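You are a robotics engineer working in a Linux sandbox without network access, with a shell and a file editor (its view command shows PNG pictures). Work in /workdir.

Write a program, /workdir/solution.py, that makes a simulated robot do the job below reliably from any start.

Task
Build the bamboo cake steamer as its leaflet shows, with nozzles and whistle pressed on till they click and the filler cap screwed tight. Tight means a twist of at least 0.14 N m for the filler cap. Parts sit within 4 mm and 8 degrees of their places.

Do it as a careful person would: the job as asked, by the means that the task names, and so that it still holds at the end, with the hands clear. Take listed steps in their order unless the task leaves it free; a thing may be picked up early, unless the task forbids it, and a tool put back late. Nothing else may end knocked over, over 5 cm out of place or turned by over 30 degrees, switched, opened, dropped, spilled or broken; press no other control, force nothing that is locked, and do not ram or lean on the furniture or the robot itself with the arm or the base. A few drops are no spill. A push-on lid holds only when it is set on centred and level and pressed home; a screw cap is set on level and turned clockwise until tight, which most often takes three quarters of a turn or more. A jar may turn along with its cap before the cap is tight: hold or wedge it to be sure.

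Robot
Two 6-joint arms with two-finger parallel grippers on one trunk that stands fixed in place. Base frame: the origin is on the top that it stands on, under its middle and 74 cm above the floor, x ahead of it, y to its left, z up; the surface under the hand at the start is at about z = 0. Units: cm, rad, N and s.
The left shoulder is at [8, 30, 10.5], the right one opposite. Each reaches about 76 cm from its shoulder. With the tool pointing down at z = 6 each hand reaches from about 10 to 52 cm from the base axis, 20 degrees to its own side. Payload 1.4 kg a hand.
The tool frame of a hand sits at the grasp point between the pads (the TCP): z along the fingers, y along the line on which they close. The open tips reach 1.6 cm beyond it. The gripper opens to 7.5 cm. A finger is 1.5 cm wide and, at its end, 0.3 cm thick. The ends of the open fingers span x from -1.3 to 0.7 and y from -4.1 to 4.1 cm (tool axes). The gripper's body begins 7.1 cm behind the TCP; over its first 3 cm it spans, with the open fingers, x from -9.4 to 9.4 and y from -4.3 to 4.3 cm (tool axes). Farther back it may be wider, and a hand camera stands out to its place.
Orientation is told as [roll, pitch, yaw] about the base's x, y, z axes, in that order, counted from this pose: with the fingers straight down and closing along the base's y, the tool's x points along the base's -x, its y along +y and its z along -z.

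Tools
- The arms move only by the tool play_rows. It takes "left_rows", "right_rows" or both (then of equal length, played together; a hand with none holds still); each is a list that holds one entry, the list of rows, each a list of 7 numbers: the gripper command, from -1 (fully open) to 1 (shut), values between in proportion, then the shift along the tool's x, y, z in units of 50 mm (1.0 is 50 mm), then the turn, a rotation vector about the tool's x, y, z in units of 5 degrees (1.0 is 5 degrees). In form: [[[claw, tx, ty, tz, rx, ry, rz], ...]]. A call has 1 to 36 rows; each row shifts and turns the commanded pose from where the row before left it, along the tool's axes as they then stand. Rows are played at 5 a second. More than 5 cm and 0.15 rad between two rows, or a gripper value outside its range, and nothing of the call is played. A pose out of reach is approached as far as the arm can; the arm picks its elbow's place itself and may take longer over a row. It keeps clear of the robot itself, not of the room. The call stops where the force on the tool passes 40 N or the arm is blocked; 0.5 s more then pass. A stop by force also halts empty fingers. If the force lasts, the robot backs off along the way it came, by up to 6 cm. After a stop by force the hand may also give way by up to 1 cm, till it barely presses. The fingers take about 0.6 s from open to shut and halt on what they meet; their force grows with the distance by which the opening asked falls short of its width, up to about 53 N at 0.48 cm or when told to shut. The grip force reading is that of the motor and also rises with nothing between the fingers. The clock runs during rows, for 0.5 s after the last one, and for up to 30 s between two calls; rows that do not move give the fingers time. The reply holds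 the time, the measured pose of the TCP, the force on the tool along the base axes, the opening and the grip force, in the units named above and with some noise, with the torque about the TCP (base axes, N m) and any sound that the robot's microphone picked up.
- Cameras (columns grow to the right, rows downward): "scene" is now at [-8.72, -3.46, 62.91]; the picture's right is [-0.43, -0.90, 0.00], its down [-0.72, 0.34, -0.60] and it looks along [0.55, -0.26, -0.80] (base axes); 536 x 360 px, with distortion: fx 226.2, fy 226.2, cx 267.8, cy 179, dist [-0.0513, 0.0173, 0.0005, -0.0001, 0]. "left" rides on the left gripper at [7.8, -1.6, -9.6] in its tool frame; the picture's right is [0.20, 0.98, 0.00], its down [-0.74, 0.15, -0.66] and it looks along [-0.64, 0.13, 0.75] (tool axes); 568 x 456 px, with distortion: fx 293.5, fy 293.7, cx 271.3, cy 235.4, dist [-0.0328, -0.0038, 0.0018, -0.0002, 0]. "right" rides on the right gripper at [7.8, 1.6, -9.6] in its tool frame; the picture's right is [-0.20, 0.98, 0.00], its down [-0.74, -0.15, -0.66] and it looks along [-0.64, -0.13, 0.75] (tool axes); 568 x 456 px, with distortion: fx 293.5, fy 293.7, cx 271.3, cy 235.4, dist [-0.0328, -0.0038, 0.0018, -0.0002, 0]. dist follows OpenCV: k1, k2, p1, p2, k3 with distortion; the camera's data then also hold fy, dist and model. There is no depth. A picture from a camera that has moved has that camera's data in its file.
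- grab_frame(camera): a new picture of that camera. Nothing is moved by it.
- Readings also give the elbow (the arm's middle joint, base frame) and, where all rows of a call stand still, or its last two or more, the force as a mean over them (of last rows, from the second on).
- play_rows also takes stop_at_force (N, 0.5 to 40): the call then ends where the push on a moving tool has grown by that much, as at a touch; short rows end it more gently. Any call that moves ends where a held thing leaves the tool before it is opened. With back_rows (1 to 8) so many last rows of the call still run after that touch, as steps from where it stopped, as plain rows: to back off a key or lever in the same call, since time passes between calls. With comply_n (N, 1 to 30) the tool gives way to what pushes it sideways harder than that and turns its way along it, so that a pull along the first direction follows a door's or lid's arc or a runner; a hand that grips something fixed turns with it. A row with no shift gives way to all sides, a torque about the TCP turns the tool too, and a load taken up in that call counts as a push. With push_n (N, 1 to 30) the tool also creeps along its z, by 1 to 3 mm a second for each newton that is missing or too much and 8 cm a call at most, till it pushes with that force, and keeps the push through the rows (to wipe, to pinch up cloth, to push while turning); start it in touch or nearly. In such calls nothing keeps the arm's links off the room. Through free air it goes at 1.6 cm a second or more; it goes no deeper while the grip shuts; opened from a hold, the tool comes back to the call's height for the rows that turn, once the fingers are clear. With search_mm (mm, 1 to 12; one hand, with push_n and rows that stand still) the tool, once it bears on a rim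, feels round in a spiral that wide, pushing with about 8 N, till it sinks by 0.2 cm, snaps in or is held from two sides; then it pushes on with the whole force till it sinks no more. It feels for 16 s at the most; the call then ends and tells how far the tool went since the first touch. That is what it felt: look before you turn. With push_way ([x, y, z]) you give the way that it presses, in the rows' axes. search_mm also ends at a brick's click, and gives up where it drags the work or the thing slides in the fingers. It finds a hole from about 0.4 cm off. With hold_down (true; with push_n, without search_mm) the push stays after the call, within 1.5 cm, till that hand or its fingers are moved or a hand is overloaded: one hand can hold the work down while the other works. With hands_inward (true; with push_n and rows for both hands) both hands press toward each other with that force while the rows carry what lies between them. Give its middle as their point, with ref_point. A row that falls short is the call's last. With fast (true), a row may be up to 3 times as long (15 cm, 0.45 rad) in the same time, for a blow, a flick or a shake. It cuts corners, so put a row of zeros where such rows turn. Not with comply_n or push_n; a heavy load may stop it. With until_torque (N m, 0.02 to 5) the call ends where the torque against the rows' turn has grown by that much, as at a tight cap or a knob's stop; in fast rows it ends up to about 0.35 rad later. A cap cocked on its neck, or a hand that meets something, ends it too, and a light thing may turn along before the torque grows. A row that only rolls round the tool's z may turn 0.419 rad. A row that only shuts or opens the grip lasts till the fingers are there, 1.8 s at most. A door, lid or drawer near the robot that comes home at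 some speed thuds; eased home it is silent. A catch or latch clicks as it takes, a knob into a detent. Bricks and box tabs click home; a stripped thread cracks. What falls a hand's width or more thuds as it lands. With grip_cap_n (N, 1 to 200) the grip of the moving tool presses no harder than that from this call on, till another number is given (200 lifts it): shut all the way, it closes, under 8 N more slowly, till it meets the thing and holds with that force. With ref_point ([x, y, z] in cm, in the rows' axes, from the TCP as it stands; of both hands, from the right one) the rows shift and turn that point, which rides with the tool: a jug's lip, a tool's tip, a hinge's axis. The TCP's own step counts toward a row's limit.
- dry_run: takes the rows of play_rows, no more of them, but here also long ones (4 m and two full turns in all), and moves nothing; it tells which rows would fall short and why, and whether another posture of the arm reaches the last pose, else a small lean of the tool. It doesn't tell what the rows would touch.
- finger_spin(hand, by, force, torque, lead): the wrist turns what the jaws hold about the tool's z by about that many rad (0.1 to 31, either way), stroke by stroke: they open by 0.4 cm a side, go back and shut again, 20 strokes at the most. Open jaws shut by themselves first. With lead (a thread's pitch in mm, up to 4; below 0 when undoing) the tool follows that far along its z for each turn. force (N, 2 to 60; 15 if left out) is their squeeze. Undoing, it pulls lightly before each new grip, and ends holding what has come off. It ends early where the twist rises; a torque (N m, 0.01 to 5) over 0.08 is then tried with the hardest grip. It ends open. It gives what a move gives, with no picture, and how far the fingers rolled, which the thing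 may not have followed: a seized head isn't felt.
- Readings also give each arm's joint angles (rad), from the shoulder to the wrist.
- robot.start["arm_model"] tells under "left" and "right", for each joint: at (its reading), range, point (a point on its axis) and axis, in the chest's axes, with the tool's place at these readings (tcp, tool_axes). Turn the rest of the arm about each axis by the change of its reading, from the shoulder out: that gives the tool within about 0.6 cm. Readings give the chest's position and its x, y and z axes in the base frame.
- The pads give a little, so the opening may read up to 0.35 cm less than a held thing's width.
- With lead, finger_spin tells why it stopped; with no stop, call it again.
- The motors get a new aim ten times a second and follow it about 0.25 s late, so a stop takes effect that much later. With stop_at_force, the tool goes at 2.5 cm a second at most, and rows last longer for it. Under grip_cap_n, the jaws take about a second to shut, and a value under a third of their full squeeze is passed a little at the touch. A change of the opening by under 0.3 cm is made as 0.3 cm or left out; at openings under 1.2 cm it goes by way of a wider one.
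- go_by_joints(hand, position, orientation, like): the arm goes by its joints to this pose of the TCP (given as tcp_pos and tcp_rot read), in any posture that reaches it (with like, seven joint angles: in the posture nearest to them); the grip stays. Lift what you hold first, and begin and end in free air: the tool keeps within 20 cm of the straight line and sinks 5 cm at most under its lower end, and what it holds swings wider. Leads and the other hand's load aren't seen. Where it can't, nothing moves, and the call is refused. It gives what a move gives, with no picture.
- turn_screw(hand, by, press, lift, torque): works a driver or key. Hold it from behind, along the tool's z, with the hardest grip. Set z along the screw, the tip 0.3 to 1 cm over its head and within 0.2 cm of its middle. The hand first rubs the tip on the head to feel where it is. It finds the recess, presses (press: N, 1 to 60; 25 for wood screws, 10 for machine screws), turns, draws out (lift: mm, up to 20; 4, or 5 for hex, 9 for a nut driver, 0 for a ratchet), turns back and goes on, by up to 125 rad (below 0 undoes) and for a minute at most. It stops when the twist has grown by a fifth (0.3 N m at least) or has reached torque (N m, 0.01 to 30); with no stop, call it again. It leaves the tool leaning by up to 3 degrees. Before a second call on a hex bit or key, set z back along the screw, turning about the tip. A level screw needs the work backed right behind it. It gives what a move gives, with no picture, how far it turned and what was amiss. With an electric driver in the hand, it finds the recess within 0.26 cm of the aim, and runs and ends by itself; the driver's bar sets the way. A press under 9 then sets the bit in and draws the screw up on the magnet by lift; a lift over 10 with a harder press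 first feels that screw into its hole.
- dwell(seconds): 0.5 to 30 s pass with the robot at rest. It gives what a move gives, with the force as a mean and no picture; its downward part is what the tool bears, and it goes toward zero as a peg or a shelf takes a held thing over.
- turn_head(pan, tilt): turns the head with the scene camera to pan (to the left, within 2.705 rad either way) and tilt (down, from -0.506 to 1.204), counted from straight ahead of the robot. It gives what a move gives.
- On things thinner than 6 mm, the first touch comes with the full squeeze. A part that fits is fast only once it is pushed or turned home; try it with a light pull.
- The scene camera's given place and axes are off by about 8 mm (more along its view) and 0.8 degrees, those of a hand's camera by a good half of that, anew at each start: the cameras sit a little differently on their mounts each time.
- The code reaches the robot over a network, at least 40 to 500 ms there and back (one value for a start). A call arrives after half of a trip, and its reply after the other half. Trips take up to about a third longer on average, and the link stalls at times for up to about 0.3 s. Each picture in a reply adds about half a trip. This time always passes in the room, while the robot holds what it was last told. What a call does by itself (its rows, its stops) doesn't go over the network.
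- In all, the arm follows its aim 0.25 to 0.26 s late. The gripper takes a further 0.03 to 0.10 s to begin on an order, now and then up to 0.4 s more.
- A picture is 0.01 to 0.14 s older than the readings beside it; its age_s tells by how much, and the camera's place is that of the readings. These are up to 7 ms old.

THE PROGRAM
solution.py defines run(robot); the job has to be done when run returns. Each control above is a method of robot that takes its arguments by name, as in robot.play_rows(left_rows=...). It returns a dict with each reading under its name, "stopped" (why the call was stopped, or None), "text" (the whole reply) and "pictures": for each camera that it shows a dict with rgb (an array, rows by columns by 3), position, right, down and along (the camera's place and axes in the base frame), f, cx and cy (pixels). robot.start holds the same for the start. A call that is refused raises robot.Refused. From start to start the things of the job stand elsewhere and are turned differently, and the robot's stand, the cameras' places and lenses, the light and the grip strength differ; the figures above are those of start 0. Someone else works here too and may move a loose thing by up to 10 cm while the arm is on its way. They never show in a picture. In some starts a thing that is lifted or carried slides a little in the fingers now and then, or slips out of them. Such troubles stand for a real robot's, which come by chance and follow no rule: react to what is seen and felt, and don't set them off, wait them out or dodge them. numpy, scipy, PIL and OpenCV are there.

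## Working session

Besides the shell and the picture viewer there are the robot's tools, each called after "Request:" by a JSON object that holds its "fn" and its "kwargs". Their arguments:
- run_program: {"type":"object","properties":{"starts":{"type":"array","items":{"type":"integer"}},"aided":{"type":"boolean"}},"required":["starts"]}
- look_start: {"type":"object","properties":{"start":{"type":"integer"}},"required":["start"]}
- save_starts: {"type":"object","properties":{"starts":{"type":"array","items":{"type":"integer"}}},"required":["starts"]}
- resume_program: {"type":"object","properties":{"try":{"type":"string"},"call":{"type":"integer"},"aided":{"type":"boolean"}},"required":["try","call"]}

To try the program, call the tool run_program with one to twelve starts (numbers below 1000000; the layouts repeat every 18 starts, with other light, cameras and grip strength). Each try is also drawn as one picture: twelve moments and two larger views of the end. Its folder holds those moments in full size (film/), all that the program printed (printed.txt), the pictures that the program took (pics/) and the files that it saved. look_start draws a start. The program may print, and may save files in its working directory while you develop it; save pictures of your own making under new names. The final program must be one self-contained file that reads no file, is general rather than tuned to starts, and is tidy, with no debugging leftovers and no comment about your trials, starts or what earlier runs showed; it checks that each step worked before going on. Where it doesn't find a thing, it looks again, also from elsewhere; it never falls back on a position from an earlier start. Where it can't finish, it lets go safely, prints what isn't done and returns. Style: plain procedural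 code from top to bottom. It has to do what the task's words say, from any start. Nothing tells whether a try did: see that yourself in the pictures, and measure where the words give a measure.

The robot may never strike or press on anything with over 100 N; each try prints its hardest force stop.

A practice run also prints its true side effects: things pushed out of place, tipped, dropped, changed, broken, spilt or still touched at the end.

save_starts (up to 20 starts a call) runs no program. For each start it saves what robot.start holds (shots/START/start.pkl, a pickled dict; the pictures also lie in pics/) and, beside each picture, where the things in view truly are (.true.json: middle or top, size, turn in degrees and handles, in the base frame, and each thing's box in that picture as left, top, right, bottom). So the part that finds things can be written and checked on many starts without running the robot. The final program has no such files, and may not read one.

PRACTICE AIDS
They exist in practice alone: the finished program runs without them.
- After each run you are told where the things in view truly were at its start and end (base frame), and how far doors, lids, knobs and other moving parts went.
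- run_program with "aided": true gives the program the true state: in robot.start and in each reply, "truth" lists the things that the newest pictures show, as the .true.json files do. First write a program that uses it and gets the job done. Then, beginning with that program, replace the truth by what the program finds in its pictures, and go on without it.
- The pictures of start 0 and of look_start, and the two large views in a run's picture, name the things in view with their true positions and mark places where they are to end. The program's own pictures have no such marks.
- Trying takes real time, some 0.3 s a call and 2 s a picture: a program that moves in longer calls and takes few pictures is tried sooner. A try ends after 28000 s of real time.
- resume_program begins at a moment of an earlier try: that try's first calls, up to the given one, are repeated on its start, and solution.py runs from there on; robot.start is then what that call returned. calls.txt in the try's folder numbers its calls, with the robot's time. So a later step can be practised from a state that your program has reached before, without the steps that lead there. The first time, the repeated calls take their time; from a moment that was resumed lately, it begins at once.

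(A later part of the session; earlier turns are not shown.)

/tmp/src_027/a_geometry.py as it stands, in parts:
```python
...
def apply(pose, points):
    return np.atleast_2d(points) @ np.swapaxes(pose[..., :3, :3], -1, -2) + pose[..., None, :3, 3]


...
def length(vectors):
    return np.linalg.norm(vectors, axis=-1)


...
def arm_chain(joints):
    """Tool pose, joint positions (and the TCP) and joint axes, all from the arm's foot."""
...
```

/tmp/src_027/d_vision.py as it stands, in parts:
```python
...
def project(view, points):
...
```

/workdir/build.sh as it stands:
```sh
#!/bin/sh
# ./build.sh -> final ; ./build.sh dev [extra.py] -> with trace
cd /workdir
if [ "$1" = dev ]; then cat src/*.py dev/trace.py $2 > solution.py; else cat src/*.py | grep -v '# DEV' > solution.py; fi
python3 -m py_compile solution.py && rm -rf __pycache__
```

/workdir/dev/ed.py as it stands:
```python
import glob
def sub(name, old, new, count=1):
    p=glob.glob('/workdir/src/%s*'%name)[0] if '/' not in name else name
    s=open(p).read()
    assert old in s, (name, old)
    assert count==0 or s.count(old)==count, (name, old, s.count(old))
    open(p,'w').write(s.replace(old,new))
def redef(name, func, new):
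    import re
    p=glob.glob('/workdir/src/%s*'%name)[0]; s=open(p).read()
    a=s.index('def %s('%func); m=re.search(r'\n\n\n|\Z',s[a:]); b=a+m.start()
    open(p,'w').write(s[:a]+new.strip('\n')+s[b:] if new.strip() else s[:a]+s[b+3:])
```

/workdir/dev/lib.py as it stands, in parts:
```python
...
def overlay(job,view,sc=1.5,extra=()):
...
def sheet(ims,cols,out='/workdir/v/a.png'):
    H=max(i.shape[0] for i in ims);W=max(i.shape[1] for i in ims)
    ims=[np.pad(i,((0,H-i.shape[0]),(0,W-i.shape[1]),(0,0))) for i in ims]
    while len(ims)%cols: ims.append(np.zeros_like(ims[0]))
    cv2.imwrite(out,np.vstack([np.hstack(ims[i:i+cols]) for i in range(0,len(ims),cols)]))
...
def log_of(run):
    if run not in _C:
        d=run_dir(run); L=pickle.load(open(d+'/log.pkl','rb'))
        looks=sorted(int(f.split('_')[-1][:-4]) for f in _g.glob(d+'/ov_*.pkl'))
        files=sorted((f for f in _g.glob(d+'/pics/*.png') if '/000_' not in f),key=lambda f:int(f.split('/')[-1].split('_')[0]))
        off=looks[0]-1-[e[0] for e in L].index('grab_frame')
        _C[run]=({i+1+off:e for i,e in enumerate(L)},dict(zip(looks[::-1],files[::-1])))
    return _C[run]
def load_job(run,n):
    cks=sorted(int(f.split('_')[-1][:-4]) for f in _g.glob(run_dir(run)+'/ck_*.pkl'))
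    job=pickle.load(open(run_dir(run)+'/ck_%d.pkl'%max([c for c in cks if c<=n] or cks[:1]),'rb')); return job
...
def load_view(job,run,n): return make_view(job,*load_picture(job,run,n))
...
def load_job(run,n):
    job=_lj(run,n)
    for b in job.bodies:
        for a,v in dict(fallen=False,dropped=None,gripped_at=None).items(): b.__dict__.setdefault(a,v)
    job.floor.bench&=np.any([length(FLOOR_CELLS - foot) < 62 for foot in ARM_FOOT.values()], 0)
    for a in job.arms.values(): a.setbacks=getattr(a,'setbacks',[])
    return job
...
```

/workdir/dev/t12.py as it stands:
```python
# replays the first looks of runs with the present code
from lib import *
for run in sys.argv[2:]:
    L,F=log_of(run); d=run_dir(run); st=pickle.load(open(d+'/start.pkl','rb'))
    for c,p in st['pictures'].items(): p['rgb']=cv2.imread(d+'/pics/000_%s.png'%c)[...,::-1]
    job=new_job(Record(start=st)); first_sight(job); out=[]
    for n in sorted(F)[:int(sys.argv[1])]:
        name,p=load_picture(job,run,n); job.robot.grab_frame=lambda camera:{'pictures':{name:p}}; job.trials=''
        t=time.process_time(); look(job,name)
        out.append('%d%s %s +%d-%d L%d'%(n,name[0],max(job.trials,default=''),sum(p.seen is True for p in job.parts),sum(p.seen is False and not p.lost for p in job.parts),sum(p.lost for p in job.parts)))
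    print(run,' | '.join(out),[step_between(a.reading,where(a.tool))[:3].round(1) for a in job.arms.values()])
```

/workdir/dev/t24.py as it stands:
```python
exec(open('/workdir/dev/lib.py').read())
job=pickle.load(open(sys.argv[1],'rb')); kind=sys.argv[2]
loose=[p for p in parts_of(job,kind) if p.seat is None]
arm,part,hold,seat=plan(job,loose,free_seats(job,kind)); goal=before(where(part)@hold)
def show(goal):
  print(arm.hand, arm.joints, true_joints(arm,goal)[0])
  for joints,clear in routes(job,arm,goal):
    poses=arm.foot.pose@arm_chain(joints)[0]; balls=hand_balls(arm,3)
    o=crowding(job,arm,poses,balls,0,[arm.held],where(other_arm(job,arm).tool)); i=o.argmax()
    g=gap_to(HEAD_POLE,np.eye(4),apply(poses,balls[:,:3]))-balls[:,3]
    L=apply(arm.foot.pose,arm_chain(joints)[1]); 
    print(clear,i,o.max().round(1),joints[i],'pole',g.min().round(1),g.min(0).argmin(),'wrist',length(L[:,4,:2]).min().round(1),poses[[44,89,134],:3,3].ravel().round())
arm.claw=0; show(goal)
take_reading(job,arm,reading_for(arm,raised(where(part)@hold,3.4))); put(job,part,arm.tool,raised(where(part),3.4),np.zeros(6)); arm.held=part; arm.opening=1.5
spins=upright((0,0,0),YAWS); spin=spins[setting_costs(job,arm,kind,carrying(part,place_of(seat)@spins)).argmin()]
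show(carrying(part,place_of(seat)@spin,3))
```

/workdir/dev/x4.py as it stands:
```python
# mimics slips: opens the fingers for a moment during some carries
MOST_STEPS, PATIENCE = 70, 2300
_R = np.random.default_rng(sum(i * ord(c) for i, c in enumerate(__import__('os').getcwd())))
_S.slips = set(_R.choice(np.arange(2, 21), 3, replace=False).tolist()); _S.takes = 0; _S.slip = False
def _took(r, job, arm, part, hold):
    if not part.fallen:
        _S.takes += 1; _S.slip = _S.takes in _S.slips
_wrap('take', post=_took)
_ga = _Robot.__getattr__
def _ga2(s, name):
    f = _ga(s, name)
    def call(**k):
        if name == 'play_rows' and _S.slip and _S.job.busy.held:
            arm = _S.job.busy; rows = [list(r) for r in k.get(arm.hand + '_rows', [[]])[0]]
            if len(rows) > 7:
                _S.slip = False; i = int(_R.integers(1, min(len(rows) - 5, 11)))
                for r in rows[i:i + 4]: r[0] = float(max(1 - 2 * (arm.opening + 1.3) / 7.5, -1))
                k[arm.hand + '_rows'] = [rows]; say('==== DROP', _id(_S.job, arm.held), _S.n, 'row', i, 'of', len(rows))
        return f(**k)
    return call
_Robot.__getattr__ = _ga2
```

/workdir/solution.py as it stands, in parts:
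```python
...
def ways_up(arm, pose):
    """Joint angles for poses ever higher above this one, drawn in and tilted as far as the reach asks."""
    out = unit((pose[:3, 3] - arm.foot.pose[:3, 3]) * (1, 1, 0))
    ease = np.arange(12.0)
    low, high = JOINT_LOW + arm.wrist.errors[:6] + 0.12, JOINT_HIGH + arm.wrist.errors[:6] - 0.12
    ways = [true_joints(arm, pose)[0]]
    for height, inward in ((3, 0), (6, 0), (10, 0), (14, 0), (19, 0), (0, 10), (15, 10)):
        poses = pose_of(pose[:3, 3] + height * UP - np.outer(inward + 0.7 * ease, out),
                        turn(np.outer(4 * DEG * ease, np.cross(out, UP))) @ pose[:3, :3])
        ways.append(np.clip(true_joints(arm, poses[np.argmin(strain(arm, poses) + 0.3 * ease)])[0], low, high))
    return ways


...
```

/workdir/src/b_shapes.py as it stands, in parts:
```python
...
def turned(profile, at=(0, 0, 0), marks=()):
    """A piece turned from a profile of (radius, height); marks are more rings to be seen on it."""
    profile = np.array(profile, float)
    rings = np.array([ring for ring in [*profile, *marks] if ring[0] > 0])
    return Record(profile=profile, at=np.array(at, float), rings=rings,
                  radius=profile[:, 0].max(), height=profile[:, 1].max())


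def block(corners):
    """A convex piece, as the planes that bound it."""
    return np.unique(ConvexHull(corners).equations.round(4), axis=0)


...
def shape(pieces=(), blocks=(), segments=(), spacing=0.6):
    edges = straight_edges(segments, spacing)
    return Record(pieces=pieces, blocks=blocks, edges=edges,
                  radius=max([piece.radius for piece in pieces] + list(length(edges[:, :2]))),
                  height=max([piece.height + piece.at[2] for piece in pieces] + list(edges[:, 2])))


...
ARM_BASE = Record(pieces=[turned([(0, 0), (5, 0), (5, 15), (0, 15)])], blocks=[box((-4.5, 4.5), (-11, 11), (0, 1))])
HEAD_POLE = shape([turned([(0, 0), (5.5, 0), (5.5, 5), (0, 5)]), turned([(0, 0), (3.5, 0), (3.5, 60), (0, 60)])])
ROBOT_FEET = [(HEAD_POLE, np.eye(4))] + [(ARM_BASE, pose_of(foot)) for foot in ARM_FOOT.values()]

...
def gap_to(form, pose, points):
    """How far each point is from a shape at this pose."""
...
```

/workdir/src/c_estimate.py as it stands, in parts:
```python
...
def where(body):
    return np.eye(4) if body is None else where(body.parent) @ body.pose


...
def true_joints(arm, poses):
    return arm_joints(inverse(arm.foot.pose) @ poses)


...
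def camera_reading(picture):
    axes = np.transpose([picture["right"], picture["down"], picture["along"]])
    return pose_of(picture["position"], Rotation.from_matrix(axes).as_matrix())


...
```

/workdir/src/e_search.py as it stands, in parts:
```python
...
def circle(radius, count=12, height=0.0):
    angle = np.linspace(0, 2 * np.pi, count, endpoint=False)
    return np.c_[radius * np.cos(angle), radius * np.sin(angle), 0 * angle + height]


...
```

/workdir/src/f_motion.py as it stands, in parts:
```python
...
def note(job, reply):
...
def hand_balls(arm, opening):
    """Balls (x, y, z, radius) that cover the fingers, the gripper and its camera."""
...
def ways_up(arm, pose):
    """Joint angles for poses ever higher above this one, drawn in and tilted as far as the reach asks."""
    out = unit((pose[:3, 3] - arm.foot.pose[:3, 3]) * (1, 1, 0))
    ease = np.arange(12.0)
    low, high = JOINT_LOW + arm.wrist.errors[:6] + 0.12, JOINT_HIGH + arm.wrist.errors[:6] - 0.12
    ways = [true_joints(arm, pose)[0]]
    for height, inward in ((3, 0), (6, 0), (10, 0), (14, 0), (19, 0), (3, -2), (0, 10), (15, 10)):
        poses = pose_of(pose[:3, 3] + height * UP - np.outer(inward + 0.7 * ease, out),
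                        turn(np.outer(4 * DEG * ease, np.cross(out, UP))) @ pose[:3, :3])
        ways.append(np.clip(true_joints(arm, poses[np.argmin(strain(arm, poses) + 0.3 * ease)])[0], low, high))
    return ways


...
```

```bash
cd /workdir/dev && cat > t23.py <<'E'
exec(open('/workdir/dev/lib.py').read())
for run in ['025_start88','025_start86','023_start68','020_start50','020_start52','020_start41','025_start85']:
    job=load_job(run,140); L,_=log_of(run); out=[]
    for n,(name,k,r) in L.items():
        if name!='play_rows' or isinstance(r,str) or 'left_rows' not in k: continue
        note(job,r); arm=job.arms['left']; pose=where(arm.tool); _,links,dirs=arm_chain(true_joints(arm,pose)[0]); links=apply(arm.foot.pose,links)
        d=length(np.linspace(links[2],links[3],30)[:,:2]).min()
        b=hand_balls(arm,arm.opening); g=(gap_to(HEAD_POLE,np.eye(4),apply(pose,b[:,:3]))-b[:,3]).min()
        if d<7.5 or g<0.5: out.append('#%d f%.1f h%.1f F%.0f%s'%(n,d,g,length(np.array(r['left_force'])),'!'*('out of reach' in r['text'])))
    print(run,' '.join(out[:12]))
E
python3 t23.py
```

```text
025_start88 #136 f7.1 h1.9 F1 #137 f7.1 h1.9 F1 #138 f7.1 h2.2 F0 #139 f7.1 h2.2 F1 #153 f1.3 h1.4 F1 #155 f1.5 h2.3 F2 #156 f1.6 h2.3 F1 #157 f1.7 h2.1 F1
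025_start86 #143 f6.7 h-5.0 F28! #183 f3.0 h2.6 F1 #185 f1.8 h1.9 F1 #186 f1.8 h1.9 F1 #187 f1.8 h1.9 F2 #200 f6.8 h4.5 F0 #202 f6.2 h2.9 F6 #203 f6.2 h2.9 F7 #204 f6.5 h4.2 F1 #209 f0.2 h5.9 F2 #211 f1.2 h5.4 F3! #212 f1.2 h5.4 F4!
023_start68 #162 f2.4 h1.8 F1 #164 f1.6 h1.2 F1 #165 f1.6 h1.2 F1 #166 f1.6 h1.2 F1
020_start50 #320 f4.0 h3.8 F0 #322 f3.5 h3.6 F1 #323 f3.4 h3.6 F1 #324 f3.4 h4.9 F1 #325 f3.4 h4.9 F1
020_start52 #152 f7.3 h2.0 F1 #153 f7.3 h2.2 F1 #154 f7.3 h2.3 F0 #168 f5.8 h-3.6 F1! #173 f1.1 h1.8 F1 #175 f1.8 h2.3 F1 #176 f1.8 h2.3 F3 #177 f1.8 h2.3 F1
020_start41 #249 f2.9 h1.0 F1 #280 f1.9 h3.8 F2 #282 f1.6 h-4.2 F1! #287 f1.1 h1.9 F1
025_start85 #154 f6.4 h2.7 F1 #156 f5.9 h2.1 F1 #157 f5.8 h2.0 F0 #158 f5.9 h2.0 F1 #159 f5.7 h1.8 F1
```

View /workdir/runs/025_start86/film/06_400s.png

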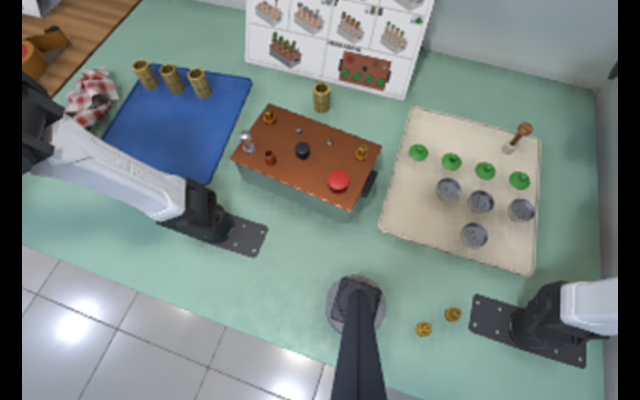

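```bash
cd /workdir/dev && cat > t25.py <<'E'
exec(open('/workdir/dev/lib.py').read())
A=[];b=[]
for i in list(range(18))+list(range(2000,2020)):
    s=pickle.load(open(f'/workdir/shots/{i}/start.pkl','rb')); pan,tilt=s['head pan, tilt']; p=s['pictures']['scene']['position']
    if i<9: print(i,pan,tilt,p)
# hand views that see the pole
best=[]
for run in ['025_start86','025_start88','025_start85','027_start28','027_start29','025_start73']:
    job=load_job(run,140); L,F=log_of(run)
    for n in F:
        (name,p),=L[n][2]['pictures'].items()
        if name=='scene': continue
        c=camera_reading(p); loc=(np.array([[-2,0,10],[-4,0,18]])-c[:3,3])@c[:3,:3]
        if (loc[:,2]>5).all(): best.append((abs(loc[:,:2]/loc[:,2:]).max().round(2),run,n,c[:3,3].round()))
print(*sorted(best,key=lambda e:e[0])[:6],sep='\n')
E
python3 t25.py; ls ../runs/025_start86/ | grep -v "ov_\|ck_"
```

```text
0 -0.443 0.922 [-8.72 -3.46 62.91]
1 0.346 1.016 [-9.02  2.51 62.18]
2 0.356 1.108 [-9.7   2.34 61.51]
3 0.284 1.004 [-8.79  2.11 62.28]
4 0.209 0.939 [-8.23  1.65 62.76]
5 0.333 1.061 [-9.28  2.32 61.81]
6 0.272 1.047 [-9.08  1.93 61.94]
7 -0.419 1.044 [-9.41 -2.94 61.97]
8 -0.36 1.016 [-9.06 -2.61 62.17]
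(np.float64(0.58), '027_start29', 208, array([ 4., 20.,  8.]))
(np.float64(0.61), '027_start29', 248, array([ 5., 20.,  8.]))
(np.float64(0.65), '025_start73', 325, array([16., 21., 20.]))
(np.float64(0.66), '025_start88', 256, array([ 20., -10.,  12.]))
(np.float64(0.69), '025_start73', 557, array([17., 22., 20.]))
(np.float64(0.75), '025_start73', 406, array([14., 23., 20.]))
calls.txt
film
film.png
log.pkl
out.txt
pics
printed.txt
solution.py
start.pkl
```

```bash
cd /workdir/dev && cat > t26.py <<'E'
exec(open('/workdir/dev/lib.py').read())
ims=[]
for run,n in [('027_start29',208),('025_start88',256),('025_start73',325),('025_start73',406)]:
    job=load_job(run,n); v=load_view(job,run,n); ex=[]
    for slope,col in ((0,(0,255,255)),(0.25,(0,0,255))):
        z=np.arange(0,40,1.0); ex.append((project(v,np.c_[-slope*z,0*z,z]),col))
    ex.append((project(v,circle(5.5,40)),(255,0,0)))
    for p in job.parts: p.lost=True
    ims.append(overlay(job,v,1,ex))
sheet(ims,2)
E
python3 t26.py
```

```text
(no output)
```

View /workdir/v/a.png

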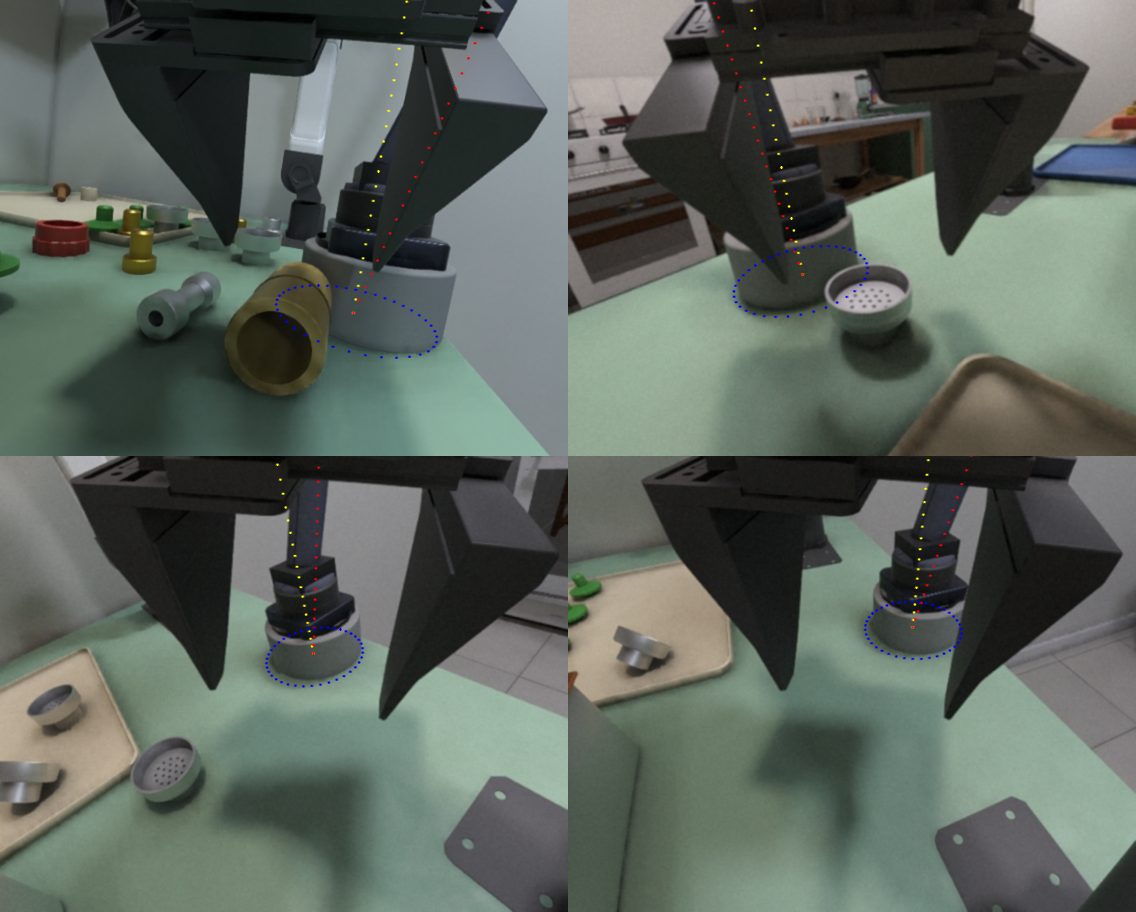

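```bash
cd /workdir/dev && python3 - <<'E'
exec(open('ed.py').read())
sub('b_','''HEAD_POLE = shape([turned([(0, 0), (5.5, 0), (5.5, 5), (0, 5)]), turned([(0, 0), (3.5, 0), (3.5, 60), (0, 60)])])
''','''HEAD_POLE = Record(
    pieces=[turned([(0, 0), (5.5, 0), (5.5, 6), (0, 6)]), turned([(0, 0), (3.5, 0), (3.5, 11.5), (0, 11.5)])],
    blocks=[block([(x - 0.36 * (z - 11), y, z) for x, y, z in itertools.product((-2.2, 2.2), (-2.2, 2.2), (11, 60))])])
''')
sub('f_','(19, 0), (3, -2), (0, 10)','(19, 0), (0, 10)')
E
python3 t24.py /tmp/pocket.pkl nozzle | cut -c1-150; python3 t23.py | cut -c1-260
```

```text
left [ 2.01  0.34 -0.67 -0.27 -0.   -0.  ] [-1.66  0.5  -0.16 -0.62 -0.2  -0.58]
False 87 27.7 [-0.96 -0.2  -0.6  -0.23 -0.   -0.  ] pole 0.4 22 wrist 3.6 [-6. 55. 42. 19.  5. 42.  3. -2. 22.]
False 105 51.3 [-1.29 -0.01 -0.53 -0.4  -0.07 -0.2 ] pole 0.4 22 wrist 3.6 [-9. 62. 46. 22. -2. 46.  3. -2. 22.]
False 87 27.7 [-0.96 -0.2  -0.6  -0.23 -0.   -0.  ] pole 2.2 28 wrist 5.3 [ -6.  55.  42.  19.   5.  42.   2. -10.  26.]
False 108 72.9 [-1.33  0.2  -0.68 -0.37 -0.08 -0.24] pole 2.2 28 wrist 11.3 [ -9.  62.  46.  22.  -2.  46.   1. -13.  17.]
False 105 68.8 [-1.29  0.1  -0.56 -0.42 -0.07 -0.2 ] pole 2.2 28 wrist 8.4 [-10.  64.  41.  23.  -3.  41.   2. -11.  21.]
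left [-1.68  0.56 -0.25 -0.61 -0.19 -0.56] [-0.66 -0.21  0.36 -0.5  -0.02 -0.05]
True 179 89.4 [-0.66 -0.21  0.36 -0.5  -0.02 -0.05] pole 1.8 28 wrist 4.1 [  0. -14.  17.   6.  18.  31.  16.  23.  31.]
True 179 89.4 [-0.66 -0.21  0.36 -0.5  -0.02 -0.05] pole 1.8 28 wrist 3.9 [  0. -13.  21.   6.  18.  31.  16.  23.  31.]
True 179 89.4 [-0.66 -0.21  0.36 -0.5  -0.02 -0.05] pole 1.8 28 wrist 3.5 [  0. -12.  26.   6.  18.  31.  16.  23.  31.]
False 178 91.1 [-0.66 -0.22  0.37 -0.49 -0.02 -0.05] pole 1.8 28 wrist 4.3 [  0. -13.  21.   7.  14.  15.  18.  20.  15.]
False 178 91.1 [-0.66 -0.22  0.37 -0.49 -0.02 -0.05] pole -2.5 1 wrist 3.5 [ 1. -4.  7.  7. 14. 15. 18. 20. 15.]
025_start88 #136 f7.1 h1.3 F1 #137 f7.1 h1.2 F1 #138 f7.1 h1.4 F0 #139 f7.1 h2.2 F1 #153 f1.3 h0.1 F1 #155 f1.5 h1.3 F2 #156 f1.6 h1.3 F1 #157 f1.7 h0.8 F1
025_start86 #143 f6.7 h-1.7 F28! #183 f3.0 h2.6 F1 #185 f1.8 h1.9 F1 #186 f1.8 h1.9 F1 #187 f1.8 h1.9 F2 #200 f6.8 h3.5 F0 #202 f6.2 h2.9 F6 #203 f6.2 h2.9 F7 #204 f6.5 h3.2 F1 #209 f0.2 h5.6 F2 #211 f1.2 h5.4 F3! #212 f1.2 h5.4 F4!
023_start68 #162 f2.4 h1.8 F1 #164 f1.6 h1.2 F1 #165 f1.6 h1.2 F1 #166 f1.6 h1.2 F1
020_start50 #320 f4.0 h3.8 F0 #322 f3.5 h3.6 F1 #323 f3.4 h3.6 F1 #324 f3.4 h4.4 F1 #325 f3.4 h4.9 F1
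020_start52 #152 f7.3 h1.2 F1 #153 f7.3 h1.5 F1 #154 f7.3 h2.3 F0 #168 f5.8 h-2.4 F1! #173 f1.1 h0.6 F1 #175 f1.8 h1.2 F1 #176 f1.8 h1.3 F3 #177 f1.8 h0.9 F1
020_start41 #249 f2.9 h1.0 F1 #280 f1.9 h6.0 F2 #282 f1.6 h-1.5 F1! #287 f1.1 h1.8 F1
025_start85 #154 f6.4 h2.7 F1 #156 f5.9 h2.1 F1 #157 f5.8 h2.0 F0 #158 f5.9 h2.0 F1 #159 f5.7 h1.8 F1
```

```bash
cd /workdir && ./build.sh dev; for i in 14 16; do python3 dev/fake.py $i | tr '\n' ' '; grep -E "WAY|TAKE.*noz" /tmp/out.txt | cut -c1-100; done; ./build.sh dev dev/x4.py; cd dev; BUILT=1 python3 t12.py 8 014_start24 | cut -c1-200
```

```text
The steamer is built.  TAKE left noz15 (9.70 -9.21 0.00 y-0 l0.0) grip (9.70 -8.98 3.37 y-90 l165.0)
 TAKE left noz7 (25.70 -4.90 0.40 y-117 l0.0) grip (25.57 -4.70 3.77 y-57 l165.0)
 TAKE left noz11 (0.23 -13.03 0.00 y-0 l0.0) grip (0.38 -12.85 3.37 y-130 l165.0)
 TAKE right noz19 (20.28 -26.35 0.40 y-0 l0.0) grip (20.06 -26.27 3.77 y-20 l165.0)
The steamer is built.  TAKE left noz7 (7.70 -8.30 0.00 y-136 l0.0) grip (7.72 -8.07 3.37 y-96 l165.0)
 TAKE left noz11 (28.60 -3.76 0.40 y0 l0.0) grip (28.48 -3.56 3.77 y-60 l165.0)
 TAKE left noz19 (-0.07 -14.58 0.00 y0 l0.0) grip (0.12 -14.35 3.35 y-130 l160.0)
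 TAKE right noz15 (20.29 -25.39 0.40 y0 l0.0) grip (20.21 -25.61 3.77 y70 l165.0)
014_start24 4s  +21-0 L0 | 6l 3.0 +3-0 L0 | 8l 4.0 +4-0 L0 | 10l 0.9 +3-0 L0 | 12l 2.0 +3-0 L0 | 14l 2.0 +3-0 L0 | 17r 0 +0-0 L0 | 19r 0 +0-0 L0 [array([-1. ,  0.3, -0.8]), array([0., 0., 0.])]
```

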